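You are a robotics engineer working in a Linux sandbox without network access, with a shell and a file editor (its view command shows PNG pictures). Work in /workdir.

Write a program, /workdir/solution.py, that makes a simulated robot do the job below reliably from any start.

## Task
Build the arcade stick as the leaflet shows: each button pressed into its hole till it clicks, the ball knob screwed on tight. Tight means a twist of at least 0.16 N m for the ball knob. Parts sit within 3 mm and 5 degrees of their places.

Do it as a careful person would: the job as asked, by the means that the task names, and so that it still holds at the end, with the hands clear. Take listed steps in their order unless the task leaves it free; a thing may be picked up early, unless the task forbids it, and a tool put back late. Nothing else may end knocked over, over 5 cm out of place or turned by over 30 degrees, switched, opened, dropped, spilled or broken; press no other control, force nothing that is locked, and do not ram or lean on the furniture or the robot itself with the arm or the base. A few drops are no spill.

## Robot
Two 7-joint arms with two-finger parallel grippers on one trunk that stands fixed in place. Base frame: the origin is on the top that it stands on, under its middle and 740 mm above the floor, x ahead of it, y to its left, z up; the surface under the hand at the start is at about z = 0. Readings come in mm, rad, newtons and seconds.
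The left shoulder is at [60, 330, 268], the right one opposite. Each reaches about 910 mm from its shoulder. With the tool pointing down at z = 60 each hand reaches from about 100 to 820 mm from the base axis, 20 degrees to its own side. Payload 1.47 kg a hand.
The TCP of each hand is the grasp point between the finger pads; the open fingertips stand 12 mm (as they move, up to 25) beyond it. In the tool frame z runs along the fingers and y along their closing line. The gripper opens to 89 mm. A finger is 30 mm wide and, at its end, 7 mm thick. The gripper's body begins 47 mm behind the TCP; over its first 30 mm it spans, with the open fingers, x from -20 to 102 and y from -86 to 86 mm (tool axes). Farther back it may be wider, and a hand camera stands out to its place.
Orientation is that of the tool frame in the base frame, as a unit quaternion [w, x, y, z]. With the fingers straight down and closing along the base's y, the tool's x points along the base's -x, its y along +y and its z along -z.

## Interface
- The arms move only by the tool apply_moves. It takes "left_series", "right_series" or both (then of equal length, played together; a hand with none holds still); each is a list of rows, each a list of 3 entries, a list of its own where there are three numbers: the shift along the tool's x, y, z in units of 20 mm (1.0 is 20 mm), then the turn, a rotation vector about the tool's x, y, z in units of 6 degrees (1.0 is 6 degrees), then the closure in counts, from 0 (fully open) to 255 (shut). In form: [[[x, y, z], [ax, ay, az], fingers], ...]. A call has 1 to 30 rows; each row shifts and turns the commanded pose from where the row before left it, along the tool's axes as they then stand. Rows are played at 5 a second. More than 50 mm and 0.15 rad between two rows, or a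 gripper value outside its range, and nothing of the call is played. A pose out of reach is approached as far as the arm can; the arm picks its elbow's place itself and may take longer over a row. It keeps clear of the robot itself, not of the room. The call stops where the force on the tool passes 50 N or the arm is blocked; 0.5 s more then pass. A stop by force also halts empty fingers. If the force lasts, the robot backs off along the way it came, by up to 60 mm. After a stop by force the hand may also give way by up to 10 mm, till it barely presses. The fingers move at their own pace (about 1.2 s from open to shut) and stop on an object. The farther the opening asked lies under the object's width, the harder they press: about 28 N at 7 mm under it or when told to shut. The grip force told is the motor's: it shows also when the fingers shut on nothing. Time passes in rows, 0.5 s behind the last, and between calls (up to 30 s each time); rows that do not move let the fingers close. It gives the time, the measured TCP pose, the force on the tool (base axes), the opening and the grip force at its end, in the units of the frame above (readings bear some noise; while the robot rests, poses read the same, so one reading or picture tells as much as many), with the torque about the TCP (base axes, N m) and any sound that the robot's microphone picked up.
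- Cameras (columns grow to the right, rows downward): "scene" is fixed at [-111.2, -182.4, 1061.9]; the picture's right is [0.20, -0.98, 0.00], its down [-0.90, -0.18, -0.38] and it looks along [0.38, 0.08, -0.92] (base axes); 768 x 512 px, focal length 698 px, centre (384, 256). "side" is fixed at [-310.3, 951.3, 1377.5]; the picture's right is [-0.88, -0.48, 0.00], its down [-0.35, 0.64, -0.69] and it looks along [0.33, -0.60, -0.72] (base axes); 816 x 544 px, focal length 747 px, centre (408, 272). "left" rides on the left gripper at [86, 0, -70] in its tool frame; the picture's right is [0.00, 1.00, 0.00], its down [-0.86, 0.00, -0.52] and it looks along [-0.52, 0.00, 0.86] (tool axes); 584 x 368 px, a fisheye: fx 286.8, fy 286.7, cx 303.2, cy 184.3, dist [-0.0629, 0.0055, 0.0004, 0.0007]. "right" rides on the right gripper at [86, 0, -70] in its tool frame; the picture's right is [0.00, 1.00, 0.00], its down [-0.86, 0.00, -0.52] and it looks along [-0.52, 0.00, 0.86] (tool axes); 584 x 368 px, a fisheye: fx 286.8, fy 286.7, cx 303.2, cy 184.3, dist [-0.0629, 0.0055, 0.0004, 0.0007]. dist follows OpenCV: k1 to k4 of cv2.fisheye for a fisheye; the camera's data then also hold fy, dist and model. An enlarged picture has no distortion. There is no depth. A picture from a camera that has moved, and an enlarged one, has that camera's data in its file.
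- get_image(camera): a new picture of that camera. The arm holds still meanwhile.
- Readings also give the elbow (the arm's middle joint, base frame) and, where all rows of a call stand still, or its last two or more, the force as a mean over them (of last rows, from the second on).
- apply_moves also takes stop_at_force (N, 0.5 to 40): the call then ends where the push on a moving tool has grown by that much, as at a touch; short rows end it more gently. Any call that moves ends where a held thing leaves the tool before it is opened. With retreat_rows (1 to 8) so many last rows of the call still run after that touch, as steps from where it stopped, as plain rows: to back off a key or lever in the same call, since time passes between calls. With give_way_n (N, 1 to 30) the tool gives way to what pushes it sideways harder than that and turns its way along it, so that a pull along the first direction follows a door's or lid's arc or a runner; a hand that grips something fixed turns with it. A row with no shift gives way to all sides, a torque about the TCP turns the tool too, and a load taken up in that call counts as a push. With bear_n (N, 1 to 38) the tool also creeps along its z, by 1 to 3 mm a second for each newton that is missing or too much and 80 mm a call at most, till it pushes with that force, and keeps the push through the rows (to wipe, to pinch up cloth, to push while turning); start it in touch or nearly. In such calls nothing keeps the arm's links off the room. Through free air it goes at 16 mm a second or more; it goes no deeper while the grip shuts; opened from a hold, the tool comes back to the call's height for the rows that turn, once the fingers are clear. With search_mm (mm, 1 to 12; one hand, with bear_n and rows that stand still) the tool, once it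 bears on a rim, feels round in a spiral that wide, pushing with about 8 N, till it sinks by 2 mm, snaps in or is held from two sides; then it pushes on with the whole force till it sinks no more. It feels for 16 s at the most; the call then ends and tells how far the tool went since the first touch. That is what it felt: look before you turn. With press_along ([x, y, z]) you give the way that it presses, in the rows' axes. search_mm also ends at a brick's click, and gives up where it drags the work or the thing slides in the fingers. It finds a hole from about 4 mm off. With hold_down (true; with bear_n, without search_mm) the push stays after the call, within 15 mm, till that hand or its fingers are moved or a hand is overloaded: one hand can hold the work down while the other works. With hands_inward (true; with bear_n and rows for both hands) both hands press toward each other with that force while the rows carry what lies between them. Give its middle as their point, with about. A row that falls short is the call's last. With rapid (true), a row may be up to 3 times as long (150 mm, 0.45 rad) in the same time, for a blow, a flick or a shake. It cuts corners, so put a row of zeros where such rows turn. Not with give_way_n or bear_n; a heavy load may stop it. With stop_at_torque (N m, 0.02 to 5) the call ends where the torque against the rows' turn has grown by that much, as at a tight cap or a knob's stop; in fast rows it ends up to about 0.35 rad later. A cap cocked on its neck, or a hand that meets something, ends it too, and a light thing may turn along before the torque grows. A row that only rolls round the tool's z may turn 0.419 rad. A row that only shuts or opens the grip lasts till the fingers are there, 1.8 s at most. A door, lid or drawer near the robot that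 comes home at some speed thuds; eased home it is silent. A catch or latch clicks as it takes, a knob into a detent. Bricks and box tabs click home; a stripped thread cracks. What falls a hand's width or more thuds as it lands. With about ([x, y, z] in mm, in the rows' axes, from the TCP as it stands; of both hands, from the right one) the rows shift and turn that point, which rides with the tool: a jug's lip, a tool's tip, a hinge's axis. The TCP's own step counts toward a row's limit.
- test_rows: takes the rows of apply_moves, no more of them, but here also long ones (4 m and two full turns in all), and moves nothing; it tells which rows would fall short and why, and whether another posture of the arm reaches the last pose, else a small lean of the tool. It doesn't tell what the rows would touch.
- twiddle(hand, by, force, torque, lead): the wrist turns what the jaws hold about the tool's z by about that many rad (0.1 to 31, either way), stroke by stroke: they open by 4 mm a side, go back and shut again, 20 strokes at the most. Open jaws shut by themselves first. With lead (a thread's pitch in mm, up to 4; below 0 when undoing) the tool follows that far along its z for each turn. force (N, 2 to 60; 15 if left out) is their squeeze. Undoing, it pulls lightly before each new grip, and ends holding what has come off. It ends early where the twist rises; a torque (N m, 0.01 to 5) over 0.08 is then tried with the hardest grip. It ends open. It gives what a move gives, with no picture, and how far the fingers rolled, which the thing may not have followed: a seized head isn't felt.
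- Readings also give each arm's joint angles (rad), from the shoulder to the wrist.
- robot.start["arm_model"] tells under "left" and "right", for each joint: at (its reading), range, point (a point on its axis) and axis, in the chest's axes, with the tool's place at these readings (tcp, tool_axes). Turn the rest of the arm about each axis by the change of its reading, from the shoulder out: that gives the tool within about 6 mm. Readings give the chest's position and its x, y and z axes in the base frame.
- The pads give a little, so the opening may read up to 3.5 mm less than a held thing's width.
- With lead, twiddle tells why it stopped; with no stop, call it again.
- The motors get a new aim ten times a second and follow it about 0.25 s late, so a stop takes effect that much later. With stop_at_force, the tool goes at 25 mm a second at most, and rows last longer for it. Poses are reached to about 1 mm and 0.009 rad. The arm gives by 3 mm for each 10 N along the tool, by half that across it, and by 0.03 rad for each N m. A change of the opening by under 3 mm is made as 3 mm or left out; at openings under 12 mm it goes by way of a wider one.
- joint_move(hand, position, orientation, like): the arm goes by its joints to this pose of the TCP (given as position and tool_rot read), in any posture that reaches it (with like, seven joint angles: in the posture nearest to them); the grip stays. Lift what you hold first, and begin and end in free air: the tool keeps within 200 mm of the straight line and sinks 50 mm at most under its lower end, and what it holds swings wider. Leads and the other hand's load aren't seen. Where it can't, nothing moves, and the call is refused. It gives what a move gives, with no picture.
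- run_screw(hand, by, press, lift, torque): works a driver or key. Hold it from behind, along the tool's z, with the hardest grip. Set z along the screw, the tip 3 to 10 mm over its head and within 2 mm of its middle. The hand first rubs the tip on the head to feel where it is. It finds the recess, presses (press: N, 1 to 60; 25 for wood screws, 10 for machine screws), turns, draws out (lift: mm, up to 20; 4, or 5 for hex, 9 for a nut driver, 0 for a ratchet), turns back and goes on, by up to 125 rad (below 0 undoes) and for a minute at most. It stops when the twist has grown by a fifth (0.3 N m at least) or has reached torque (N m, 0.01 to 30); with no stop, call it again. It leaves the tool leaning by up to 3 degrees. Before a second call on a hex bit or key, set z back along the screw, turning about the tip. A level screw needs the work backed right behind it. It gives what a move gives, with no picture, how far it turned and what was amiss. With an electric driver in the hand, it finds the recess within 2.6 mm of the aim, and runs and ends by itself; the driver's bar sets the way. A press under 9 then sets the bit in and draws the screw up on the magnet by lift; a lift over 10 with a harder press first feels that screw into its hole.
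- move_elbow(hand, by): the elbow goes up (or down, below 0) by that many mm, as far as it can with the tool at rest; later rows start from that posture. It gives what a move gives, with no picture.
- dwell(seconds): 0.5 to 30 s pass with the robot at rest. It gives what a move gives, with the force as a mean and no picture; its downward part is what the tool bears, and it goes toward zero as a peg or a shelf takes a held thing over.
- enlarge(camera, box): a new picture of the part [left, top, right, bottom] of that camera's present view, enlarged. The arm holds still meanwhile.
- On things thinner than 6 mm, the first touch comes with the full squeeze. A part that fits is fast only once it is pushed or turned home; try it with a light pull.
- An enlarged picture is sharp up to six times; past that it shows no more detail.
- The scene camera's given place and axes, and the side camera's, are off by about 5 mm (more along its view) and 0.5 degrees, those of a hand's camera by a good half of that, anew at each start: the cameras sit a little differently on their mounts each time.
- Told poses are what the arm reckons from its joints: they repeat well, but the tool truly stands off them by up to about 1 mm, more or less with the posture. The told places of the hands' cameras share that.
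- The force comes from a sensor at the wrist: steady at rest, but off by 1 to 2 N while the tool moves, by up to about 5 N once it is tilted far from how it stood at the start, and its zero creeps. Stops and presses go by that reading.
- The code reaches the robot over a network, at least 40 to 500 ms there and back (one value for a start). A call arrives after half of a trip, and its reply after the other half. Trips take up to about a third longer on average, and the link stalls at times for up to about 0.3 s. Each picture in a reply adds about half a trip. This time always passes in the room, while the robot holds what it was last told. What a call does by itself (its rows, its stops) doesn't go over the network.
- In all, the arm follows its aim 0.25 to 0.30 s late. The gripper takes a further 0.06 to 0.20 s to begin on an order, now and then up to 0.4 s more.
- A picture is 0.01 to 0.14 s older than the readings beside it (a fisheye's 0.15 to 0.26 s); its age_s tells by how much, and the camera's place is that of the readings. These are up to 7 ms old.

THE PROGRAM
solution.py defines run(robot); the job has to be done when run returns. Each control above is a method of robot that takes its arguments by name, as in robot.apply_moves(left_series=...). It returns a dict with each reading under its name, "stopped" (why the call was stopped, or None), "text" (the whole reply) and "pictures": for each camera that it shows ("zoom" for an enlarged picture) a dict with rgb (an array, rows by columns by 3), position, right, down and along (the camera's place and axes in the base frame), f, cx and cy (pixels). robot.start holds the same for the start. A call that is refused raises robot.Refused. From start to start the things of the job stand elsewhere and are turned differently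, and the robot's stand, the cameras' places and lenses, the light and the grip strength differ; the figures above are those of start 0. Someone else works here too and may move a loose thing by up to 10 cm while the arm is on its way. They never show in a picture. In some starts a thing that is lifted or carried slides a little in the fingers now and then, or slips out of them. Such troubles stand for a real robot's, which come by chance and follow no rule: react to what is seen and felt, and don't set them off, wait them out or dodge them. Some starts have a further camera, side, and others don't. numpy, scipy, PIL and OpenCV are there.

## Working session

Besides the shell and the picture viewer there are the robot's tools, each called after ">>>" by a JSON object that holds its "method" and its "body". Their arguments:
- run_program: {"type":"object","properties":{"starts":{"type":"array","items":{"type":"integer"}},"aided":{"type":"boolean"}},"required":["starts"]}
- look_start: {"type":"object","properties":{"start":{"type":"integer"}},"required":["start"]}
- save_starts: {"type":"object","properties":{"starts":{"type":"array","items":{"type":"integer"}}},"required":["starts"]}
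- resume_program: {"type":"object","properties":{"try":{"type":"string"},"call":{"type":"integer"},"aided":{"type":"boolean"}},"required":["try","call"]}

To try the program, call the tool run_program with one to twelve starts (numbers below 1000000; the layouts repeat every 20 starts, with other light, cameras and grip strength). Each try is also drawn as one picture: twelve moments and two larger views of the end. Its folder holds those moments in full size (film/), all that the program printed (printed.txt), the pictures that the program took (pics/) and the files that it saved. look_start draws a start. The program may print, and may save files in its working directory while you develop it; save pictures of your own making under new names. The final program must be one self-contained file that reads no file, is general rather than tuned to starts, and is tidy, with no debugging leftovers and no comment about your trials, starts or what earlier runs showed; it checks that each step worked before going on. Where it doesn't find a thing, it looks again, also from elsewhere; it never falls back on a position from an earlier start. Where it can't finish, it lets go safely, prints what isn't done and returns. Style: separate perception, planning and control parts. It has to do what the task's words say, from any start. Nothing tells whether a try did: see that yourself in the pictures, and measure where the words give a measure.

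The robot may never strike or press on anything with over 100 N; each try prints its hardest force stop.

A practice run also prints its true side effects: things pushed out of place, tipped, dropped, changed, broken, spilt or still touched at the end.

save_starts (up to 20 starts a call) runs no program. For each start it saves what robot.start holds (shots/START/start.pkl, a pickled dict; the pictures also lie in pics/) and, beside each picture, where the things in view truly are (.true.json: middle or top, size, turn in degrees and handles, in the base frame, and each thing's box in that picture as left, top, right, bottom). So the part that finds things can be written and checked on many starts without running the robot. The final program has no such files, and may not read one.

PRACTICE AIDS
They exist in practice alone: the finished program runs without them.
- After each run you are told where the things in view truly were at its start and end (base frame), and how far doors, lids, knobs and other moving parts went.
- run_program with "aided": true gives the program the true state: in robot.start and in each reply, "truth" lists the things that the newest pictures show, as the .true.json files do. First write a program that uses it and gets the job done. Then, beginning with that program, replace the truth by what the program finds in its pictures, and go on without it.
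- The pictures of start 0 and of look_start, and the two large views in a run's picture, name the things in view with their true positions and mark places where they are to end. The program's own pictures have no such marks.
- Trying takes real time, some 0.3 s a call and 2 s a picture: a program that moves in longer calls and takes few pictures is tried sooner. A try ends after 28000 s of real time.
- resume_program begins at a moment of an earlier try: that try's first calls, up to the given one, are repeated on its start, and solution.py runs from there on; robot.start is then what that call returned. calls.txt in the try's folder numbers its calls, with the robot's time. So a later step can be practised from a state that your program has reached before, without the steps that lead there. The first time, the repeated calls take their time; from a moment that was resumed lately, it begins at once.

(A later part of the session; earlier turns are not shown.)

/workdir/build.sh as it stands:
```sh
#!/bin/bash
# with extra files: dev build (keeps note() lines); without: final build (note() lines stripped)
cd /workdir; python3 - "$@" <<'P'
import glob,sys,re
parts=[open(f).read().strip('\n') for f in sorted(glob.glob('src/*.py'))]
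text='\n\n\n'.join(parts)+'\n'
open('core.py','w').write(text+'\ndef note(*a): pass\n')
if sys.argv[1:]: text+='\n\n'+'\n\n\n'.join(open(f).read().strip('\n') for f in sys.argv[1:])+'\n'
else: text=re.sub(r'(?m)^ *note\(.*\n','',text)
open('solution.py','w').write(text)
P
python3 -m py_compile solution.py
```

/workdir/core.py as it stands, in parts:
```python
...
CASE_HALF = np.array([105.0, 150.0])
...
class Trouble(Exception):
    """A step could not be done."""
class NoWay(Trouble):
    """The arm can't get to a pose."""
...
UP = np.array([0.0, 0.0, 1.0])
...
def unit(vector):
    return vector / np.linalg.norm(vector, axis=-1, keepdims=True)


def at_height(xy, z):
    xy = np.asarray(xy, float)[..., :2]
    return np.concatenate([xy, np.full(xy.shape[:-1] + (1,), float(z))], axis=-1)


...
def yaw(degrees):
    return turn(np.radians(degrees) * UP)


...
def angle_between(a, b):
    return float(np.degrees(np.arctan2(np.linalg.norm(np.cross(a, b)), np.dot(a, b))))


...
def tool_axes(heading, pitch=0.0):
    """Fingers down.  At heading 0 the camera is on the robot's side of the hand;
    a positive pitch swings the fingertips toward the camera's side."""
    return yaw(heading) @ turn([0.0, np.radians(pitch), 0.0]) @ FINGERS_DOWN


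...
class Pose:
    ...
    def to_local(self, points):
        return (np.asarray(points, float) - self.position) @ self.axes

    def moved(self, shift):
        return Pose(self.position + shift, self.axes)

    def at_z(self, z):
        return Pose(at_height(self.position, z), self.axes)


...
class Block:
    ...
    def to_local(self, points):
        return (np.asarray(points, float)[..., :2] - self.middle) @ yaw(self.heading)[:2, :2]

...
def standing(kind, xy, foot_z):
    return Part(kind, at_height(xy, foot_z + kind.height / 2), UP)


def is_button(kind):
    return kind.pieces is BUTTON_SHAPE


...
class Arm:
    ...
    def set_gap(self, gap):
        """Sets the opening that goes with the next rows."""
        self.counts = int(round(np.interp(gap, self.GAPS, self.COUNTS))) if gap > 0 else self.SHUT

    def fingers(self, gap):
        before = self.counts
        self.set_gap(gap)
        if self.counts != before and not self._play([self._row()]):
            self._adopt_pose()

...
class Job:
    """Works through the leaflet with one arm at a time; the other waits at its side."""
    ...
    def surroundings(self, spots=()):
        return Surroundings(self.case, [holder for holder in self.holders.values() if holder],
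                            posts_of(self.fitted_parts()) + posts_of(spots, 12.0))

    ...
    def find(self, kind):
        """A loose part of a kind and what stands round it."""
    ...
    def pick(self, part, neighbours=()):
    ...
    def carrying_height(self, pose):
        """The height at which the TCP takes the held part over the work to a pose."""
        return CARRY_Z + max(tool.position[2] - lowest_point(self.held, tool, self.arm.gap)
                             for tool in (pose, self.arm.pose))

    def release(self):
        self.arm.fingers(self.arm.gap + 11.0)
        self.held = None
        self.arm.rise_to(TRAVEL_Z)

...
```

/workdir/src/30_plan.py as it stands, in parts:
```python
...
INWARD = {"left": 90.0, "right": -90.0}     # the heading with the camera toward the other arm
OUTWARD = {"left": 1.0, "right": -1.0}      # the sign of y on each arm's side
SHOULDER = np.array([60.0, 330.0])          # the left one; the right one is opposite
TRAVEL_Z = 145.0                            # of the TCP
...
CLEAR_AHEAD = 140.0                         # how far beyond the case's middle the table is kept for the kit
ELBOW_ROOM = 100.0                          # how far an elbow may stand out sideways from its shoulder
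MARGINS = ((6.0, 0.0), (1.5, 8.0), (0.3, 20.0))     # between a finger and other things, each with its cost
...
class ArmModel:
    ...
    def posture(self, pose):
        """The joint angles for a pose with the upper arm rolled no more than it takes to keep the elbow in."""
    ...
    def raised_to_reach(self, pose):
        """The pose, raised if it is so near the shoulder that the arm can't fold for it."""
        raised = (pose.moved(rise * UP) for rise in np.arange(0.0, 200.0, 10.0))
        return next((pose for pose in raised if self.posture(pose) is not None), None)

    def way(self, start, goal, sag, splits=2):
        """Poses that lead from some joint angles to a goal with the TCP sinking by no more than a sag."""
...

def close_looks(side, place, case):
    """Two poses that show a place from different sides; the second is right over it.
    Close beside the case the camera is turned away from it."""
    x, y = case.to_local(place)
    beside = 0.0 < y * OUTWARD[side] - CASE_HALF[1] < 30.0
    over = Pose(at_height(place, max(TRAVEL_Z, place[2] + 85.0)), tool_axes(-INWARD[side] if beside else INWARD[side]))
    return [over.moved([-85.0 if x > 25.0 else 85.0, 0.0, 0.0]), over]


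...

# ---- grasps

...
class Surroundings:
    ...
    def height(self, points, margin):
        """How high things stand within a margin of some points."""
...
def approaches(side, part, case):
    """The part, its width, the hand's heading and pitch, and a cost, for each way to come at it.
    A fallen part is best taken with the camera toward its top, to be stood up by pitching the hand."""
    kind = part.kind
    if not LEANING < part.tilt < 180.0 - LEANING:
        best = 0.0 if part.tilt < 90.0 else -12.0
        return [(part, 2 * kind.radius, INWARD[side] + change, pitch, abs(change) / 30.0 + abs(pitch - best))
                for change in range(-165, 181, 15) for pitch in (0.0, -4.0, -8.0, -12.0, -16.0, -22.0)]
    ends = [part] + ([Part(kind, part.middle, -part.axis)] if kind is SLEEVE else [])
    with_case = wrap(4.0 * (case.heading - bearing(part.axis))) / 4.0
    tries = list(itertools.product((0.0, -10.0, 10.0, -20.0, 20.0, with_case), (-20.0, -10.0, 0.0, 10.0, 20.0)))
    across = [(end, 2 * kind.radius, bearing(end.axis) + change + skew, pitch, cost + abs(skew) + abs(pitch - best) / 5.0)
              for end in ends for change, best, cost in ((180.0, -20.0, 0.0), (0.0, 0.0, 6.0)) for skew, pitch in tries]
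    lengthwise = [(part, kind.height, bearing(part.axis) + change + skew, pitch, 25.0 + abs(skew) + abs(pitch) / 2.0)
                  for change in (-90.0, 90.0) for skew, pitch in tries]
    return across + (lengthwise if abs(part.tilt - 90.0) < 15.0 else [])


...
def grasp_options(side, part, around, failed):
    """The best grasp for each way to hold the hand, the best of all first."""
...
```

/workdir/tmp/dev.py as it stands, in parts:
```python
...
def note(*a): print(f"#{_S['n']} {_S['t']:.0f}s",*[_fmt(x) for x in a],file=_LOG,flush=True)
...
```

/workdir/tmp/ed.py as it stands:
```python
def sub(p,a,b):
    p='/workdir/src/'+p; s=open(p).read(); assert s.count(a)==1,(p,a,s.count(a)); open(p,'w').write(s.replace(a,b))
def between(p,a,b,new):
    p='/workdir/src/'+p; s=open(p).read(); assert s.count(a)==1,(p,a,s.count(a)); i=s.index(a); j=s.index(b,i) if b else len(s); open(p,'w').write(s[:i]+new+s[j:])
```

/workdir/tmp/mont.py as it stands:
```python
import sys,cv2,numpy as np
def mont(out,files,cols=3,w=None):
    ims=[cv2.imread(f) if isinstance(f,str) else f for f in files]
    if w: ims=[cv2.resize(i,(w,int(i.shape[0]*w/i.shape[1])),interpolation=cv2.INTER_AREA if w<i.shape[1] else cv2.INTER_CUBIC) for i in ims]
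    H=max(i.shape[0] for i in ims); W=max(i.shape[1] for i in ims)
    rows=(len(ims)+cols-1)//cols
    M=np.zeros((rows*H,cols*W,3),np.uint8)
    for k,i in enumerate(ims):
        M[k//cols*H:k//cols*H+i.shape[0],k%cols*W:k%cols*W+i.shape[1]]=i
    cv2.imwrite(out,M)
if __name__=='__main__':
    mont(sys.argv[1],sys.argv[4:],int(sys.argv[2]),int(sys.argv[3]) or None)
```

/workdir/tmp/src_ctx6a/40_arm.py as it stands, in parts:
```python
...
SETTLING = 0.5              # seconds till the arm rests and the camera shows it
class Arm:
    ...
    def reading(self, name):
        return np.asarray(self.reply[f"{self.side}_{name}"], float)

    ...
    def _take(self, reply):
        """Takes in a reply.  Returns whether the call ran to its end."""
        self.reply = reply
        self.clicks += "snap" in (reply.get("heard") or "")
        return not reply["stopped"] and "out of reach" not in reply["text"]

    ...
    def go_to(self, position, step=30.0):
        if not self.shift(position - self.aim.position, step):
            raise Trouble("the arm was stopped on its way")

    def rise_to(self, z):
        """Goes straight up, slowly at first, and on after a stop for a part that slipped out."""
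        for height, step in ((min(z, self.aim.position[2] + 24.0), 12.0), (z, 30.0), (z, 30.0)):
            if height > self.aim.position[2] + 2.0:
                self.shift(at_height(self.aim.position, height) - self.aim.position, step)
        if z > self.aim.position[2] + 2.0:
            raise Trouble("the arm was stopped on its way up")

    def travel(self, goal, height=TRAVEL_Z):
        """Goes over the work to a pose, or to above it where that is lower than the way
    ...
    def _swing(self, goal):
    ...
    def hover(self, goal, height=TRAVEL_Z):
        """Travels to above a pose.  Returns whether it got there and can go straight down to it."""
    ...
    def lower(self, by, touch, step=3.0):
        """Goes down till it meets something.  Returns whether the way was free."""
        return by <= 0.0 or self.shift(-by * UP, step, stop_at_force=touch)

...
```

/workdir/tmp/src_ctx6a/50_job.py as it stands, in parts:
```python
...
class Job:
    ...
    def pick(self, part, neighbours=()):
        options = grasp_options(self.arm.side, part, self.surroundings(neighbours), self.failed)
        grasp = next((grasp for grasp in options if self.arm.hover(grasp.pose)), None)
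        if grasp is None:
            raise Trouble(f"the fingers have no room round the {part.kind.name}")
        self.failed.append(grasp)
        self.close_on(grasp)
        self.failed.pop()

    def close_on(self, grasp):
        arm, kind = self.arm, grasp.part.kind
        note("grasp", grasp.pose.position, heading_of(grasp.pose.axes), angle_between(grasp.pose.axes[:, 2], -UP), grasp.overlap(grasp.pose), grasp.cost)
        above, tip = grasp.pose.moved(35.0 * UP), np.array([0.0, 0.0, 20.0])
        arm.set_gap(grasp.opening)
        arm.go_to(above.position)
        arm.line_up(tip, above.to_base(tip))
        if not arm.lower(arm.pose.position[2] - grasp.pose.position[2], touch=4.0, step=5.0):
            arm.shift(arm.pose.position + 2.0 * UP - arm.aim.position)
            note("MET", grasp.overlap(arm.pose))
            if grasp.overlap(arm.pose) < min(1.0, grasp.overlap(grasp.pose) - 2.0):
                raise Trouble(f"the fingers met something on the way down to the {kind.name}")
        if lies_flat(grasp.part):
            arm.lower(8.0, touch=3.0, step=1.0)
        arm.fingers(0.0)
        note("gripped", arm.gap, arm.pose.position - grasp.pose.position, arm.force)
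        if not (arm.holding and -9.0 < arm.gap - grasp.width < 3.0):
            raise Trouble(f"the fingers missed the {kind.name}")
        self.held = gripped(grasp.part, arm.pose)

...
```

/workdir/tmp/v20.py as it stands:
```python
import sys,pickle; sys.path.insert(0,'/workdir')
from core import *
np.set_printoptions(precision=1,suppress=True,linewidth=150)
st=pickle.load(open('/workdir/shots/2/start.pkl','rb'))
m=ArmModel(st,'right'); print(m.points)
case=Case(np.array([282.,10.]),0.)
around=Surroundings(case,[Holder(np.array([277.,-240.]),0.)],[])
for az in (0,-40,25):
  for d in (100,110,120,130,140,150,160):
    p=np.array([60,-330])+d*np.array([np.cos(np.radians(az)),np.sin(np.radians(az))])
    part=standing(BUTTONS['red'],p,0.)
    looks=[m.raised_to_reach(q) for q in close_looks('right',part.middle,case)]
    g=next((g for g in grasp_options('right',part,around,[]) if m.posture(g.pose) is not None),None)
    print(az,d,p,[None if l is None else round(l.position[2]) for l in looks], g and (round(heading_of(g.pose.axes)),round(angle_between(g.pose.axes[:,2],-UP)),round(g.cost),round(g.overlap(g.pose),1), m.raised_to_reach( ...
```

```bash
cd /workdir/tmp; python3 - <<'P'
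from ed import *
between('40_arm.py', "    def travel(self, goal, height=TRAVEL_Z):", "    def _swing(self, goal):", '''    def travel(self, goal, height=TRAVEL_Z):
        """Goes over the work to a pose, or to above it where that is lower than the way
        or too near the shoulder."""
        self.rise_to(height)
        goal = goal.at_z(max(height, goal.position[2]))
        try:
            self._cross(goal, height)
        except NoWay:
            self._cross(goal.moved(30.0 * UP), height)
        self._take(self.robot.dwell(seconds=SETTLING))

    def _cross(self, goal, height):
        goal = self.model.raised_to_reach(goal)
        if goal is None:
            raise NoWay("a place is out of reach")
        spare = min(self.aim.position[2], goal.position[2], height + 30.0) - height
        for pose in self.model.way(self.reading("joint angles"), goal, spare + 5.0):
            self._swing(pose)

''')
P
cat > s3.py <<'P'
_fetch=Job.fetch; _moved=set(); _appr=approaches; _r3=None
def _fetch3(job,kind):
    global approaches,_r3
    i=len(job.done)
    if i not in _moved and is_button(kind):
        _moved.add(i)
        if _r3 is None: _r3=np.random.default_rng(int(abs(job.arms['left'].lens['position'][0])*100))
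        seen,nb=job.find(kind); arm=job.arm; around=job.surroundings(nb)
        for _ in range(200):
            d=_r3.uniform(121,150); az=_r3.uniform(-65,65); p=SHOULDER*[1,OUTWARD[arm.side]]+d*yaw(az)[:2,0]
            if around.height(p[None],23.0)[0]>0: continue
            g=next((g for g in grasp_options(arm.side,standing(kind,p,0.),around,[]) if arm.model.posture(g.pose) is not None),None)
            note('TARGET',arm.side,d,az,p,g and g.cost)
            if g: break
        else: return _fetch(job,kind)
        pitch=-round(angle_between(g.pose.axes[:,2],-UP))
        approaches=lambda *a:[x for x in _appr(*a) if x[3]==pitch]
        try: job.pick(seen,nb)
        finally: approaches=_appr
        pose=Pose(at_height(p,0.)-g.pose.axes@job.held.foot,g.pose.axes)
        ok=arm.hover(pose,job.carrying_height(pose)); note('SABOTAGE hover',ok)
        arm.go_to(pose.position+20*UP); arm.lower(21,touch=3.,step=2.); note('SABOTAGE placed',arm.pose.position-pose.position); job.release()
    return _fetch(job,kind)
Job.fetch=_fetch3
STEPS=STEPS[:8]
P
cd ..; ./build.sh tmp/dev.py tmp/s3.py
```

```text
(no output)
```

>>> {"method": "run_program", "body": {"starts": [7,2,15], "aided": true}}

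```text
start 7: the program ran to its end; ended at 674 s after 453 calls; force stops 0; side effects: none; picture: runs/034_start7/film.png
truly, at the start (base frame, mm): shaft sleeve middle [337.0, 196.0, 33.0], turned -90.0 degrees; dust washer middle [337.0, 132.0, 29.0], turned -90.0 degrees; green arcade button middle [215.0, 191.0, 20.0], turned -90.0 degrees; red arcade button middle [215.0, 129.0, 20.0], turned -90.0 degrees; yellow arcade button middle [273.0, 191.0, 20.0], turned -90.0 degrees; blue arcade button middle [273.0, 129.0, 20.0], turned -90.0 degrees; yellow arcade button middle [215.0, -309.0, 20.0], turned -90.0 degrees; blue arcade button middle [297.0, -450.0, 16.0], turned 83.0 degrees; red arcade button middle [273.0, -309.0, 20.0], turned -90.0 degrees; green arcade button middle [238.0, -424.0, 16.0], turned 37.0 degrees; ball knob middle [337.0, -340.0, 37.0], turned -90.0 degrees; teal t-shirt middle [530.0, 34.0, 46.0], its own corners (two of the hem, then the upper outer ends) [[629.0, -9.0, 2.0], [597.0, 10.0, 2.0], [627.0, 73.0, 31.0], [626.0, 60.0, 4.0]], the middle of its top edge [472.0, 55.0, 79.0], 13% lying open; sleeve holder middle [277.0, 160.0, 16.0], turned -90.0 degrees; arcade stick case middle [282.0, -90.0, 45.0], turned -90.0 degrees; arcade stick leaflet middle [555.0, -304.0, 133.0], turned -99.0 degrees; ball holder middle [277.0, -340.0, 14.0], turned -90.0 degrees
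truly, at the end (base frame, mm): shaft sleeve middle [337.0, 196.0, 33.0], turned -90.0 degrees; dust washer middle [337.0, 132.0, 29.0], turned -90.0 degrees; green arcade button middle [215.0, 191.0, 20.0], turned -90.0 degrees; red arcade button middle [258.0, -90.0, 44.0], turned -45.0 degrees; yellow arcade button middle [273.0, 191.0, 20.0], turned -90.0 degrees; blue arcade button middle [273.0, 129.0, 20.0], turned -90.0 degrees; yellow arcade button middle [215.0, -309.0, 20.0], turned -90.0 degrees; blue arcade button middle [297.0, -450.0, 16.0], turned 83.0 degrees; red arcade button middle [117.0, -448.0, 16.0], turned -135.0 degrees; green arcade button middle [238.0, -424.0, 16.0], turned 37.0 degrees; ball knob middle [337.0, -340.0, 37.0], turned -90.0 degrees; green lead middle [344.0, 420.0, 3.0]; ball holder middle [277.0, -340.0, 14.0], turned -90.0 degrees; green jack plug middle [217.0, 398.0, 7.0], turned -101.0 degrees; green jack plug middle [217.0, 442.0, 7.0], turned -111.0 degrees; yellow lead middle [344.0, 490.0, 3.0]
Stopped: no loose red button was found
Not done: red button, yellow button, yellow button, green button, green button, blue button, blue button

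start 2: the program ran to its end; ended at 1451 s after 905 calls; force stops 0; side effects: none; picture: runs/034_start2/film.png
truly, at the start (base frame, mm): shaft sleeve middle [338.0, 281.0, 33.0], turned -90.0 degrees; dust washer middle [338.0, 217.0, 29.0], turned -90.0 degrees; green arcade button middle [216.0, 276.0, 20.0], turned -90.0 degrees; red arcade button middle [216.0, 214.0, 20.0], turned -90.0 degrees; yellow arcade button middle [267.0, 354.0, 16.0], turned 114.0 degrees; blue arcade button middle [275.0, 276.0, 20.0], turned 142.0 degrees; yellow arcade button middle [215.0, -209.0, 20.0], turned -90.0 degrees; blue arcade button middle [215.0, -271.0, 20.0], turned -90.0 degrees; red arcade button middle [273.0, -209.0, 20.0], turned -90.0 degrees; green arcade button middle [254.0, -360.0, 16.0], turned -58.0 degrees; ball knob middle [337.0, -240.0, 37.0], turned -90.0 degrees; arcade stick leaflet middle [527.0, -292.0, 133.0], turned -97.0 degrees; arcade stick case middle [282.0, 10.0, 45.0], turned -90.0 degrees; ball holder middle [277.0, -240.0, 14.0], turned -90.0 degrees; teal t-shirt middle [530.0, 134.0, 46.0], its own corners (two of the hem, then the upper outer ends) [[629.0, 91.0, 2.0], [597.0, 110.0, 2.0], [627.0, 173.0, 31.0], [626.0, 160.0, 4.0]], the middle of its top edge [472.0, 155.0, 79.0], 13% lying open; sleeve holder middle [278.0, 245.0, 16.0], turned -90.0 degrees
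truly, at the end (base frame, mm): shaft sleeve middle [338.0, 281.0, 33.0], turned -90.0 degrees; dust washer middle [338.0, 217.0, 29.0], turned -90.0 degrees; green arcade button middle [272.0, -66.0, 44.0], turned -154.0 degrees; red arcade button middle [297.0, 10.0, 44.0], turned -82.0 degrees; yellow arcade button middle [272.0, -27.0, 44.0], turned 39.0 degrees; blue arcade button middle [275.0, 276.0, 20.0], turned 142.0 degrees; yellow arcade button middle [311.0, -27.0, 44.0], turned -12.0 degrees; blue arcade button middle [215.0, -271.0, 20.0], turned -90.0 degrees; red arcade button middle [258.0, 10.0, 44.0], turned -6.0 degrees; green arcade button middle [199.0, -345.0, 16.0], turned -60.0 degrees; ball knob middle [337.0, -240.0, 37.0], turned -90.0 degrees; green jack plug middle [217.0, 498.0, 7.0], turned -101.0 degrees; green lead middle [344.0, 520.0, 3.0]; arcade stick leaflet middle [527.0, -292.0, 133.0], turned -97.0 degrees; sleeve holder middle [278.0, 245.0, 16.0], turned -90.0 degrees; ball holder middle [277.0, -240.0, 14.0], turned -90.0 degrees
Stopped: no loose green button was found
Not done: green button, blue button, blue button

start 15: the program ran to its end; ended at 663 s after 457 calls; force stops 0; side effects: none; picture: runs/034_start15/film.png
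truly, at the start (base frame, mm): shaft sleeve middle [337.0, 396.0, 33.0], turned -90.0 degrees; dust washer middle [337.0, 332.0, 29.0], turned -90.0 degrees; green arcade button middle [215.0, 391.0, 20.0], turned -90.0 degrees; red arcade button middle [215.0, 329.0, 20.0], turned -90.0 degrees; yellow arcade button middle [273.0, 391.0, 20.0], turned -90.0 degrees; blue arcade button middle [273.0, 329.0, 20.0], turned -90.0 degrees; yellow arcade button middle [223.0, -101.0, 20.0], turned -91.0 degrees; blue arcade button middle [230.0, -271.0, 16.0], turned -22.0 degrees; red arcade button middle [281.0, -102.0, 20.0], turned -91.0 degrees; green arcade button middle [290.0, -251.0, 16.0], turned -158.0 degrees; ball knob middle [345.0, -134.0, 37.0], turned -91.0 degrees; sleeve holder middle [277.0, 360.0, 16.0], turned -90.0 degrees; teal t-shirt middle [530.0, 234.0, 46.0], its own corners (two of the hem, then the upper outer ends) [[629.0, 191.0, 2.0], [597.0, 210.0, 2.0], [627.0, 273.0, 31.0], [626.0, 260.0, 4.0]], the middle of its top edge [472.0, 255.0, 79.0], 13% lying open; arcade stick case middle [282.0, 110.0, 45.0], turned -90.0 degrees; green lead middle [344.0, 620.0, 3.0]; green jack plug middle [217.0, 598.0, 7.0], turned -101.0 degrees
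truly, at the end (base frame, mm): shaft sleeve middle [337.0, 396.0, 33.0], turned -90.0 degrees; dust washer middle [337.0, 332.0, 29.0], turned -90.0 degrees; green arcade button middle [215.0, 391.0, 20.0], turned -90.0 degrees; red arcade button middle [258.0, 110.0, 44.0], turned -153.0 degrees; yellow arcade button middle [273.0, 391.0, 20.0], turned -90.0 degrees; blue arcade button middle [273.0, 329.0, 20.0], turned -90.0 degrees; yellow arcade button middle [223.0, -101.0, 20.0], turned -91.0 degrees; blue arcade button middle [230.0, -271.0, 16.0], turned -22.0 degrees; red arcade button middle [180.0, -380.0, 16.0], turned -76.0 degrees; green arcade button middle [290.0, -251.0, 16.0], turned -158.0 degrees; ball knob middle [345.0, -134.0, 37.0], turned -91.0 degrees; sleeve holder middle [277.0, 360.0, 16.0], turned -90.0 degrees; blue lead middle [344.0, -495.0, 3.0]; blue jack plug middle [217.0, -473.0, 7.0], turned 94.0 degrees; blue jack plug middle [217.0, -517.0, 7.0], turned -94.0 degrees; green jack plug middle [217.0, 598.0, 7.0], turned -101.0 degrees
Stopped: no loose red button was found
Not done: red button, yellow button, yellow button, green button, green button, blue button, blue button
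```

```bash
cd /workdir; for s in 7 2 15; do echo == $s; grep "TARGET\|SABOT\|TROUBLE\|REFUSED\|STOP\|match\|LEAN\|ELBOW\|SHORT\|DONE" runs/034_start$s/log.txt | cut -c1-130 | awk '!/TROUBLE no loose/ || !c++' | tail -32; done; cat tmp/rec.py
```

```text
== 7
#65 96s SABOTAGE placed [0.57,-0.13,0.09]
#81 125s   REFUSED joint_move it found no way there; nothing moved
#81 125s   REFUSED joint_move it found no way there; nothing moved
#87 134s   REFUSED joint_move it found no way there; nothing moved
#87 134s   REFUSED joint_move it found no way there; nothing moved
#101 154s match red button 0.65 red button@[215.04,129.97,4.0]ax[0.0,0.0,1.0]
#137 207s DONE red button
#151 230s   REFUSED joint_move it found no way there; nothing moved
#151 230s   REFUSED joint_move it found no way there; nothing moved
#157 239s   REFUSED joint_move it found no way there; nothing moved
#157 239s   REFUSED joint_move it found no way there; nothing moved
#178 272s TROUBLE no loose red button was found
#201 307s   REFUSED joint_move it found no way there; nothing moved
#201 307s   REFUSED joint_move it found no way there; nothing moved
#207 316s   REFUSED joint_move it found no way there; nothing moved
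#207 316s   REFUSED joint_move it found no way there; nothing moved
#250 388s   REFUSED joint_move it found no way there; nothing moved
#250 388s   REFUSED joint_move it found no way there; nothing moved
#256 397s   REFUSED joint_move it found no way there; nothing moved
#256 397s   REFUSED joint_move it found no way there; nothing moved
#299 467s   REFUSED joint_move it found no way there; nothing moved
#299 467s   REFUSED joint_move it found no way there; nothing moved
#305 475s   REFUSED joint_move it found no way there; nothing moved
#305 475s   REFUSED joint_move it found no way there; nothing moved
#348 545s   REFUSED joint_move it found no way there; nothing moved
#348 545s   REFUSED joint_move it found no way there; nothing moved
#354 554s   REFUSED joint_move it found no way there; nothing moved
#354 554s   REFUSED joint_move it found no way there; nothing moved
#397 625s   REFUSED joint_move it found no way there; nothing moved
#397 625s   REFUSED joint_move it found no way there; nothing moved
#403 634s   REFUSED joint_move it found no way there; nothing moved
#403 634s   REFUSED joint_move it found no way there; nothing moved
== 2
#641 1110s   REFUSED joint_move it found no way there; nothing moved
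#641 1110s   REFUSED joint_move it found no way there; nothing moved
#675 1170s   REFUSED joint_move it found no way there; nothing moved
#675 1170s   REFUSED joint_move it found no way there; nothing moved
#681 1180s   REFUSED joint_move it found no way there; nothing moved
#681 1180s   REFUSED joint_move it found no way there; nothing moved
#687 1190s   REFUSED joint_move it found no way there; nothing moved
#687 1190s   REFUSED joint_move it found no way there; nothing moved
#693 1200s   REFUSED joint_move it found no way there; nothing moved
#693 1200s   REFUSED joint_move it found no way there; nothing moved
#699 1210s   REFUSED joint_move it found no way there; nothing moved
#699 1210s   REFUSED joint_move it found no way there; nothing moved
#733 1271s   REFUSED joint_move it found no way there; nothing moved
#733 1271s   REFUSED joint_move it found no way there; nothing moved
#739 1281s   REFUSED joint_move it found no way there; nothing moved
#739 1281s   REFUSED joint_move it found no way there; nothing moved
#745 1292s   REFUSED joint_move it found no way there; nothing moved
#745 1292s   REFUSED joint_move it found no way there; nothing moved
#751 1302s   REFUSED joint_move it found no way there; nothing moved
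#751 1302s   REFUSED joint_move it found no way there; nothing moved
#757 1312s   REFUSED joint_move it found no way there; nothing moved
#757 1312s   REFUSED joint_move it found no way there; nothing moved
#791 1371s   REFUSED joint_move it found no way there; nothing moved
#791 1371s   REFUSED joint_move it found no way there; nothing moved
#797 1381s   REFUSED joint_move it found no way there; nothing moved
#797 1381s   REFUSED joint_move it found no way there; nothing moved
#803 1392s   REFUSED joint_move it found no way there; nothing moved
#803 1392s   REFUSED joint_move it found no way there; nothing moved
#809 1402s   REFUSED joint_move it found no way there; nothing moved
#809 1402s   REFUSED joint_move it found no way there; nothing moved
#815 1412s   REFUSED joint_move it found no way there; nothing moved
#815 1412s   REFUSED joint_move it found no way there; nothing moved
== 15
#65 95s SABOTAGE placed [-0.2,0.14,0.17]
#75 109s   REFUSED joint_move it found no way there; nothing moved
#75 109s   REFUSED joint_move it found no way there; nothing moved
#84 124s   REFUSED joint_move it found no way there; nothing moved
#84 124s   REFUSED joint_move it found no way there; nothing moved
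#101 150s match red button 0.66 red button@[214.81,328.67,4.0]ax[0.0,0.0,1.0]
#141 210s DONE red button
#149 221s   REFUSED joint_move it found no way there; nothing moved
#149 221s   REFUSED joint_move it found no way there; nothing moved
#158 235s   REFUSED joint_move it found no way there; nothing moved
#158 235s   REFUSED joint_move it found no way there; nothing moved
#182 273s TROUBLE no loose red button was found
#202 302s   REFUSED joint_move it found no way there; nothing moved
#202 302s   REFUSED joint_move it found no way there; nothing moved
#208 310s   REFUSED joint_move it found no way there; nothing moved
#208 310s   REFUSED joint_move it found no way there; nothing moved
#251 378s   REFUSED joint_move it found no way there; nothing moved
#251 378s   REFUSED joint_move it found no way there; nothing moved
#257 387s   REFUSED joint_move it found no way there; nothing moved
#257 387s   REFUSED joint_move it found no way there; nothing moved
#300 455s   REFUSED joint_move it found no way there; nothing moved
#300 455s   REFUSED joint_move it found no way there; nothing moved
#306 463s   REFUSED joint_move it found no way there; nothing moved
#306 463s   REFUSED joint_move it found no way there; nothing moved
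#349 532s   REFUSED joint_move it found no way there; nothing moved
#349 532s   REFUSED joint_move it found no way there; nothing moved
#355 540s   REFUSED joint_move it found no way there; nothing moved
#355 540s   REFUSED joint_move it found no way there; nothing moved
#398 610s   REFUSED joint_move it found no way there; nothing moved
#398 610s   REFUSED joint_move it found no way there; nothing moved
#404 618s   REFUSED joint_move it found no way there; nothing moved
#404 618s   REFUSED joint_move it found no way there; nothing moved
import sys,pickle,glob,hashlib,os; sys.path[:0]=['/workdir/tmp','/workdir']
from core import *
from mont import mont
KINDS={k.name:k for k in (*BUTTONS.values(),SLEEVE,WASHER,BALL)}
def load(run,names):
    run='/workdir/runs/'+os.path.basename(run); idx=run+'/idx.pkl'
    if not os.path.exists(run+'/rec.pkl'): return
    rd=lambda f:np.ascontiguousarray(cv2.imread(f)[:,:,::-1])
    if not os.path.exists(idx): pickle.dump({hashlib.md5(rd(f)).hexdigest():f for f in glob.glob(run+'/pics/*.png')},open(idx,'wb'))
    files=pickle.load(open(idx,'rb'))
    def un(x):
        if isinstance(x,tuple):
            if x[0]=='View':
                v=View.__new__(View); v.__dict__.update(x[1]); v.rgb=rd(files[x[2]]); v.file=files[x[2]]; return v
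            if x[0]=='Kind': return KINDS[x[1]]
            if x[0]=='Part': return Part(KINDS[x[1]],x[2],x[3])
            if x[0]=='Step': return STEPS[x[1]]
            if x[0]=='Pose': return Pose(x[1],x[2])
            if x[0]=='Case': return Case(x[1],x[2])
        return [un(y) for y in x] if isinstance(x,list) else x
    for r in pickle.load(open(run+'/rec.pkl','rb')):
        if r['f'] in names:
            try: a=un(r['args'])
            except KeyError: continue
            yield dict(r,args=a,run=os.path.basename(run))
def runs(*pats): return sorted(r for p in pats for r in glob.glob('/workdir/runs/'+p))
def draw(v,parts=(),outline=None):
    im=v.rgb[:,:,::-1].copy()
    for p,c in zip(parts,((255,255,255),(0,255,0),(255,255,0))):
        if p is None: continue
        for q in v.project(outlines(v,p)[0]): cv2.circle(im,tuple(q.round().astype(int).tolist()),2,c,-1)
    return im
```

```bash
cd /workdir/tmp; python3 - <<'P'
from ed import *
between('30_plan.py', "def close_looks(side, place, case):", "# ---- grasps", '''def from_shoulder(side, place):
    return at_height(place[:2] - SHOULDER * [1.0, OUTWARD[side]], 0.0)


def close_looks(side, place, case):
    """Two poses that show a place from different sides; the second is right over it, if that is clear of the arm.
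    Close beside the case the camera is turned away from it."""
    x, y = case.to_local(place)
    beside = 0.0 < y * OUTWARD[side] - CASE_HALF[1] < 30.0
    out = from_shoulder(side, place)
    over = Pose(at_height(place, max(TRAVEL_Z, place[2] + 85.0)) + max(0.0, HAND_ROOM - np.linalg.norm(out)) * unit(out),
                tool_axes(-INWARD[side] if beside else INWARD[side]))
    return [over.moved([-85.0 if x > 25.0 else 85.0, 0.0, 0.0]), over]


def within_reach(side, place, case):
    """Whether a place is in the part of the table where an arm fetches parts."""
    x, y = case.to_local(place)
    return (-230.0 < x < CLEAR_AHEAD + 20.0 and -CASE_HALF[1] < y * OUTWARD[side] < 520.0
            and np.linalg.norm(from_shoulder(side, place)) > 100.0)


''')
sub('30_plan.py', """ELBOW_ROOM = 100.0 """, """HAND_ROOM = 180.0                           # how far the open hand keeps from the upright under its shoulder
ELBOW_ROOM = 100.0 """)
sub('50_job.py', """        options = grasp_options(self.arm.side, part, self.surroundings(neighbours), self.failed)
        grasp = next((grasp for grasp in options if self.arm.hover(grasp.pose)), None)
        if grasp is None:
            raise Trouble(f"the fingers have no room round the {part.kind.name}")
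""", """        for grasp in grasp_options(self.arm.side, part, self.surroundings(neighbours), self.failed):
            self.arm.fingers(grasp.opening)
            if self.arm.hover(grasp.pose):
                break
        else:
            raise Trouble(f"the fingers have no room round the {part.kind.name}")
""")
sub('50_job.py', """        arm.set_gap(grasp.opening)
""", "")
sub('30_plan.py', "for pitch in (0.0, -4.0, -8.0, -12.0, -16.0, -22.0)]", "for pitch in (0.0, -4.0, -8.0, -12.0, -16.0, -22.0, -28.0)]")
P
cd ..; ./build.sh tmp/dev.py tmp/s3.py; sed -i 's/(100,110,120,130,140,150,160)/(100,105,110,115,120)/' tmp/v20.py; python3 tmp/v20.py | tail -15; grep "TARGET\|SABOT\|grasp" runs/034_start2/log.txt | cut -c1-140 | head -40
```

```text
0 100 [ 160. -330.] [145, 145] (-150, 28, 52, np.float64(2.1), np.float64(145.0))
0 105 [ 165. -330.] [145, 145] (-150, 28, 52, np.float64(2.1), np.float64(145.0))
0 110 [ 170. -330.] [145, 145] (-135, 28, 52, np.float64(2.1), np.float64(145.0))
0 115 [ 175. -330.] [145, 145] (-180, 22, 46, np.float64(-0.4), np.float64(145.0))
0 120 [ 180. -330.] [145, 145] (-180, 22, 46, np.float64(-0.4), np.float64(145.0))
-40 100 [ 136.6 -394.3] [145, 145] (165, 28, 54, np.float64(2.1), np.float64(145.0))
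-40 105 [ 140.4 -397.5] [145, 145] (165, 28, 54, np.float64(2.1), np.float64(145.0))
-40 110 [ 144.3 -400.7] [145, 145] (-180, 28, 53, np.float64(2.1), np.float64(145.0))
-40 115 [ 148.1 -403.9] [145, 145] (135, 22, 26, np.float64(8.0), np.float64(145.0))
-40 120 [ 151.9 -407.1] [145, 145] (165, 22, 26, np.float64(8.0), np.float64(145.0))
25 100 [ 150.6 -287.7] [145, 145] (-135, 28, 52, np.float64(2.1), np.float64(145.0))
25 105 [ 155.2 -285.6] [145, 145] (-120, 28, 51, np.float64(2.1), np.float64(145.0))
25 110 [ 159.7 -283.5] [145, 145] (-120, 28, 51, np.float64(2.1), np.float64(145.0))
25 115 [ 164.2 -281.4] [145, 145] (-150, 22, 45, np.float64(-0.4), np.float64(145.0))
25 120 [ 168.8 -279.3] [145, 145] (-135, 22, 45, np.float64(-0.4), np.float64(145.0))
#52 76s TARGET right 140.2 -41.12 [165.62,-422.2] 25.0
#55 86s grasp [278.26,-207.15,49.46] -165.0 22.0 3.33 26.83
#67 105s SABOTAGE hover True
#69 110s SABOTAGE placed [0.45,-0.0,0.0]
#91 154s grasp [171.69,-421.61,40.43] -180.0 22.0 8.0 25.0
#142 233s TARGET left 146.77 46.6 [160.85,436.64] 20.0
#145 241s grasp [214.95,209.69,48.8] 90.0 16.0 4.32 17.84
#153 255s SABOTAGE hover True
#155 261s SABOTAGE placed [0.14,-0.41,-0.39]
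#180 307s grasp [165.66,437.78,40.98] -150.0 16.0 8.0 20.0
#227 381s TARGET left 130.85 31.52 [171.54,398.41] 25.0
#230 392s grasp [272.57,351.59,40.43] 165.0 22.0 8.0 24.5
#242 411s SABOTAGE hover True
#244 416s SABOTAGE placed [0.57,-0.21,0.31]
#266 462s grasp [178.09,397.36,40.43] 180.0 22.0 8.0 25.0
#311 535s TARGET right 134.02 -34.44 [170.53,-405.79] 25.27
#314 546s grasp [220.13,-207.26,49.46] -165.0 22.0 3.33 26.83
#322 559s SABOTAGE hover True
#324 564s SABOTAGE placed [0.2,-0.21,-0.09]
#340 596s grasp [177.16,-406.16,41.02] -180.0 22.0 7.45 25.27
#390 674s TARGET right 137.54 -5.46 [196.91,-343.09] 23.5
#393 684s grasp [254.71,-353.41,40.43] -105.0 22.0 8.0 22.5
#400 696s SABOTAGE hover False
#402 702s SABOTAGE placed [-0.3,0.01,8.91]
#451 789s grasp [217.89,274.14,48.19] 150.0 12.0 5.12 15.44
```

>>> {"method": "run_program", "body": {"starts": [7,15,2,10], "aided": true}}

```text
start 7: the program ran to its end; ended at 986 s after 584 calls; force stops 0; side effects: none; picture: runs/035_start7/film.png
truly, at the start (base frame, mm): shaft sleeve middle [337.0, 196.0, 33.0], turned -90.0 degrees; dust washer middle [337.0, 132.0, 29.0], turned -90.0 degrees; green arcade button middle [215.0, 191.0, 20.0], turned -90.0 degrees; red arcade button middle [215.0, 129.0, 20.0], turned -90.0 degrees; yellow arcade button middle [273.0, 191.0, 20.0], turned -90.0 degrees; blue arcade button middle [273.0, 129.0, 20.0], turned -90.0 degrees; yellow arcade button middle [215.0, -309.0, 20.0], turned -90.0 degrees; blue arcade button middle [297.0, -450.0, 16.0], turned 83.0 degrees; red arcade button middle [273.0, -309.0, 20.0], turned -90.0 degrees; green arcade button middle [238.0, -424.0, 16.0], turned 37.0 degrees; ball knob middle [337.0,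 -340.0, 37.0], turned -90.0 degrees; teal t-shirt middle [530.0, 34.0, 46.0], its own corners (two of the hem, then the upper outer ends) [[629.0, -9.0, 2.0], [597.0, 10.0, 2.0], [627.0, 73.0, 31.0], [626.0, 60.0, 4.0]], the middle of its top edge [472.0, 55.0, 79.0], 13% lying open; sleeve holder middle [277.0, 160.0, 16.0], turned -90.0 degrees; arcade stick case middle [282.0, -90.0, 45.0], turned -90.0 degrees; arcade stick leaflet middle [555.0, -304.0, 133.0], turned -99.0 degrees; ball holder middle [277.0, -340.0, 14.0], turned -90.0 degrees
truly, at the end (base frame, mm): shaft sleeve middle [337.0, 196.0, 33.0], turned -90.0 degrees; dust washer middle [337.0, 132.0, 29.0], turned -90.0 degrees; green arcade button middle [215.0, 191.0, 20.0], turned -90.0 degrees; red arcade button middle [297.0, -90.0, 44.0], turned -62.0 degrees; yellow arcade button middle [63.0, 235.0, 16.0], turned -88.0 degrees; blue arcade button middle [273.0, 129.0, 20.0], turned -90.0 degrees; yellow arcade button middle [272.0, -127.0, 44.0], turned -45.0 degrees; blue arcade button middle [297.0, -450.0, 16.0], turned 83.0 degrees; red arcade button middle [258.0, -90.0, 44.0], turned -13.0 degrees; green arcade button middle [238.0, -424.0, 16.0], turned 37.0 degrees; ball knob middle [337.0, -340.0, 37.0], turned -90.0 degrees; green lead middle [344.0, 420.0, 3.0]; ball holder middle [277.0, -340.0, 14.0], turned -90.0 degrees; green jack plug middle [217.0, 398.0, 7.0], turned -101.0 degrees; green jack plug middle [217.0, 442.0, 7.0], turned -111.0 degrees; yellow lead middle [344.0, 490.0, 3.0]
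Stopped: no loose yellow button was found
Not done: yellow button, green button, green button, blue button, blue button

start 15: the program ran to its end; ended at 1500 s after 887 calls; force stops 0; side effects: none; picture: runs/035_start15/film.png
truly, at the start (base frame, mm): shaft sleeve middle [337.0, 396.0, 33.0], turned -90.0 degrees; dust washer middle [337.0, 332.0, 29.0], turned -90.0 degrees; green arcade button middle [215.0, 391.0, 20.0], turned -90.0 degrees; red arcade button middle [215.0, 329.0, 20.0], turned -90.0 degrees; yellow arcade button middle [273.0, 391.0, 20.0], turned -90.0 degrees; blue arcade button middle [273.0, 329.0, 20.0], turned -90.0 degrees; yellow arcade button middle [223.0, -101.0, 20.0], turned -91.0 degrees; blue arcade button middle [230.0, -271.0, 16.0], turned -22.0 degrees; red arcade button middle [281.0, -102.0, 20.0], turned -91.0 degrees; green arcade button middle [290.0, -251.0, 16.0], turned -158.0 degrees; ball knob middle [345.0, -134.0, 37.0], turned -91.0 degrees; sleeve holder middle [277.0, 360.0, 16.0], turned -90.0 degrees; teal t-shirt middle [530.0, 234.0, 46.0], its own corners (two of the hem, then the upper outer ends) [[629.0, 191.0, 2.0], [597.0, 210.0, 2.0], [627.0, 273.0, 31.0], [626.0, 260.0, 4.0]], the middle of its top edge [472.0, 255.0, 79.0], 13% lying open; arcade stick case middle [282.0, 110.0, 45.0], turned -90.0 degrees; green lead middle [344.0, 620.0, 3.0]; green jack plug middle [217.0, 598.0, 7.0], turned -101.0 degrees
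truly, at the end (base frame, mm): shaft sleeve middle [337.0, 396.0, 33.0], turned -90.0 degrees; dust washer middle [337.0, 332.0, 29.0], turned -90.0 degrees; green arcade button middle [311.0, 34.0, 44.0], turned -153.0 degrees; red arcade button middle [297.0, 110.0, 44.0], turned -148.0 degrees; yellow arcade button middle [272.0, 73.0, 44.0], turned 139.0 degrees; blue arcade button middle [265.0, -5.0, 44.0], turned -167.0 degrees; yellow arcade button middle [311.0, 73.0, 44.0], turned -135.0 degrees; blue arcade button middle [150.0, -420.0, 16.0], turned -127.0 degrees; red arcade button middle [258.0, 110.0, 44.0], turned 10.0 degrees; green arcade button middle [272.0, 34.0, 44.0], turned -154.0 degrees; ball knob middle [345.0, -134.0, 37.0], turned -91.0 degrees; sleeve holder middle [277.0, 360.0, 16.0], turned -90.0 degrees; blue lead middle [344.0, -495.0, 3.0]; blue jack plug middle [217.0, -473.0, 7.0], turned 94.0 degrees; blue jack plug middle [217.0, -517.0, 7.0], turned -94.0 degrees; green jack plug middle [217.0, 598.0, 7.0], turned -101.0 degrees
Stopped: no loose blue button was found
Not done: blue button

start 2: the program ran to its end; ended at 1300 s after 727 calls; force stops 0; side effects: none; picture: runs/035_start2/film.png
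truly, at the start (base frame, mm): shaft sleeve middle [338.0, 281.0, 33.0], turned -90.0 degrees; dust washer middle [338.0, 217.0, 29.0], turned -90.0 degrees; green arcade button middle [216.0, 276.0, 20.0], turned -90.0 degrees; red arcade button middle [216.0, 214.0, 20.0], turned -90.0 degrees; yellow arcade button middle [267.0, 354.0, 16.0], turned 114.0 degrees; blue arcade button middle [275.0, 276.0, 20.0], turned 142.0 degrees; yellow arcade button middle [215.0, -209.0, 20.0], turned -90.0 degrees; blue arcade button middle [215.0, -271.0, 20.0], turned -90.0 degrees; red arcade button middle [273.0, -209.0, 20.0], turned -90.0 degrees; green arcade button middle [254.0, -360.0, 16.0], turned -58.0 degrees; ball knob middle [337.0, -240.0, 37.0], turned -90.0 degrees; arcade stick leaflet middle [527.0, -292.0, 133.0], turned -97.0 degrees; arcade stick case middle [282.0, 10.0, 45.0], turned -90.0 degrees; ball holder middle [277.0, -240.0, 14.0], turned -90.0 degrees; teal t-shirt middle [530.0, 134.0, 46.0], its own corners (two of the hem, then the upper outer ends) [[629.0, 91.0, 2.0], [597.0, 110.0, 2.0], [627.0, 173.0, 31.0], [626.0, 160.0, 4.0]], the middle of its top edge [472.0, 155.0, 79.0], 13% lying open; sleeve holder middle [278.0, 245.0, 16.0], turned -90.0 degrees
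truly, at the end (base frame, mm): shaft sleeve middle [338.0, 281.0, 33.0], turned -90.0 degrees; dust washer middle [338.0, 217.0, 29.0], turned -90.0 degrees; green arcade button middle [311.0, -66.0, 44.0], turned -135.0 degrees; red arcade button middle [297.0, 10.0, 44.0], turned -90.0 degrees; yellow arcade button middle [272.0, -27.0, 44.0], turned 42.0 degrees; blue arcade button middle [265.0, -105.0, 44.0], turned 136.0 degrees; yellow arcade button middle [311.0, -27.0, 44.0], turned -14.0 degrees; blue arcade button middle [304.0, -105.0, 44.0], turned -90.0 degrees; red arcade button middle [258.0, 10.0, 44.0], turned -13.0 degrees; green arcade button middle [272.0, -66.0, 44.0], turned -45.0 degrees; ball knob middle [337.0, -240.0, 37.0], turned -90.0 degrees; green jack plug middle [217.0, 498.0, 7.0], turned -101.0 degrees; green lead middle [344.0, 520.0, 3.0]; green jack plug middle [217.0, 542.0, 7.0], turned -111.0 degrees; arcade stick leaflet middle [527.0, -292.0, 133.0], turned -97.0 degrees; sleeve holder middle [278.0, 245.0, 16.0], turned -90.0 degrees
The arcade stick is built.

start 10: the program ran to its end; ended at 640 s after 401 calls; force stops 0; side effects: none; picture: runs/035_start10/film.png
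truly, at the start (base frame, mm): shaft sleeve middle [337.0, 346.0, 33.0], turned -90.0 degrees; dust washer middle [337.0, 282.0, 29.0], turned -90.0 degrees; green arcade button middle [215.0, 341.0, 20.0], turned -90.0 degrees; red arcade button middle [215.0, 279.0, 20.0], turned -90.0 degrees; yellow arcade button middle [273.0, 341.0, 20.0], turned -90.0 degrees; blue arcade button middle [273.0, 279.0, 20.0], turned -90.0 degrees; yellow arcade button middle [241.0, -316.0, 16.0], turned 165.0 degrees; blue arcade button middle [215.0, -221.0, 20.0], turned -90.0 degrees; red arcade button middle [273.0, -159.0, 20.0], turned -90.0 degrees; green arcade button middle [315.0, -324.0, 16.0], turned -28.0 degrees; ball knob middle [337.0, -190.0, 37.0], turned -90.0 degrees; arcade stick leaflet middle [566.0, -155.0, 133.0], turned -85.0 degrees; teal t-shirt middle [530.0, 184.0, 46.0], its own corners (two of the hem, then the upper outer ends) [[629.0, 141.0, 2.0], [597.0, 160.0, 2.0], [627.0, 223.0, 31.0], [626.0, 210.0, 4.0]], the middle of its top edge [472.0, 205.0, 79.0], 13% lying open; sleeve holder middle [277.0, 310.0, 16.0], turned -90.0 degrees; arcade stick case middle [282.0, 60.0, 45.0], turned -90.0 degrees; ball holder middle [277.0, -190.0, 14.0], turned -90.0 degrees
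truly, at the end (base frame, mm): shaft sleeve middle [337.0, 346.0, 33.0], turned -90.0 degrees; dust washer middle [337.0, 282.0, 29.0], turned -90.0 degrees; green arcade button middle [215.0, 341.0, 20.0], turned -90.0 degrees; red arcade button middle [136.0, 427.0, 16.0], turned -45.0 degrees; yellow arcade button middle [273.0, 341.0, 20.0], turned -90.0 degrees; blue arcade button middle [273.0, 279.0, 20.0], turned -90.0 degrees; yellow arcade button middle [241.0, -316.0, 16.0], turned 165.0 degrees; blue arcade button middle [215.0, -221.0, 20.0], turned -90.0 degrees; red arcade button middle [258.0, 60.0, 44.0], turned -13.0 degrees; green arcade button middle [315.0, -324.0, 16.0], turned -28.0 degrees; ball knob middle [337.0, -190.0, 37.0], turned -90.0 degrees; sleeve holder middle [277.0, 310.0, 16.0], turned -90.0 degrees; blue jack plug middle [217.0, -523.0, 7.0], turned 94.0 degrees; blue lead middle [344.0, -545.0, 3.0]; green jack plug middle [217.0, 548.0, 7.0], turned -101.0 degrees; green lead middle [344.0, 570.0, 3.0]
Stopped: no loose red button was found
Not done: red button, yellow button, yellow button, green button, green button, blue button, blue button
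```

```bash
cd /workdir; for s in 7 15 2 10; do echo == $s; grep "TARGET\|SABOTAGE hover F\|TROUBLE\|REFUSED\|STOP\|match\|LEAN\|SHORT\|HEARD" runs/035_start$s/log.txt | sed 's/^#[0-9]* [0-9]*s//' | cut -c1-100 | awk '!/TROUBLE no loose/ || !c++' | awk '!/match/ || /0\.[0-5][0-9] /' | uniq -c | head -22; done
```

```text
== 7
      1  TARGET right 130.61 -64.36 [116.52,-447.75] 26.0
      1  TARGET left 133.48 -44.62 [155.01,236.25] 22.5
      1  TARGET left 137.12 -60.8 [126.9,210.3] 22.0
      1  TROUBLE the fingers missed the yellow button
      1  TARGET left 139.66 -56.25 [137.6,213.89] 22.0
      1  TROUBLE the fingers have no room round the yellow button
      1  TROUBLE no loose yellow button was found
== 15
      1  TARGET right 129.86 -22.4 [180.07,-379.48] 24.5
      1  match red button 0.55 red button@[180.56,-379.82,0.0]ax[0.0,0.0,1.0]
      1  TARGET left 133.16 -54.49 [137.33,221.6] 42.0
      1  TARGET left 146.34 -50.69 [152.71,216.78] None
      1  TARGET left 128.67 -45.6 [150.03,238.08] None
      1  TARGET left 134.99 -48.09 [150.17,229.54] None
      1  TARGET left 144.89 -51.47 [150.26,216.65] None
      1  TARGET left 148.87 56.74 [141.65,454.48] 20.0
      1  TARGET right 135.99 46.43 [153.73,-231.48] 22.0
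      1  match green button 0.57 green button@[290.05,-250.68,0.0]ax[0.0,0.0,1.0]
      1  TARGET right 147.34 -11.98 [204.13,-360.58] 19.0
      1  match green button 0.55 green button@[215.02,389.69,4.0]ax[0.0,0.0,1.0]
      1  TARGET left 147.23 49.07 [156.45,441.24] 22.8
      1  match blue button 0.55 blue button@[272.72,328.23,4.0]ax[0.0,0.0,1.0]
      1  TARGET left 141.13 -53.36 [144.22,216.75] None
      1  TARGET left 135.73 56.58 [134.76,443.29] 25.5
      1  TARGET right 127.17 -45.06 [149.83,-420.01] 25.5
      1  TROUBLE no loose blue button was found
== 2
      1  TARGET right 140.2 -41.12 [165.62,-422.2] 25.0
      1  match red button 0.56 red button@[165.53,-422.18,0.0]ax[0.0,0.0,1.0]
      1  TARGET left 146.77 46.6 [160.85,436.64] 20.0
      1  TARGET left 130.85 31.52 [171.54,398.41] 25.0
      1  TARGET right 134.02 -34.44 [170.53,-405.79] 25.27
      1  match yellow button 0.57 yellow button@[170.57,-405.68,0.0]ax[0.0,0.0,1.0]
      1  TARGET right 137.54 -5.46 [196.91,-343.09] 23.5
      1  match green button 0.58 green button@[197.52,-342.46,0.0]ax[0.0,0.0,1.0]
      1  match green button 0.52 green button@[215.1,275.72,4.0]ax[0.0,0.0,1.0]
      1  TARGET left 142.08 33.55 [178.41,408.53] 24.5
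      1  TARGET left 147.06 38.32 [175.37,421.19] 20.0
      1  TARGET right 148.02 52.33 [150.47,-212.84] 24.5
== 10
      1  TARGET right 122.43 14.93 [178.3,-298.45] 24.0
      1  match red button 0.58 red button@[214.12,278.45,4.0]ax[0.0,0.0,1.0]
      1  TARGET left 123.38 51.94 [136.07,427.14] 26.0
      1  TROUBLE no loose red button was found
```

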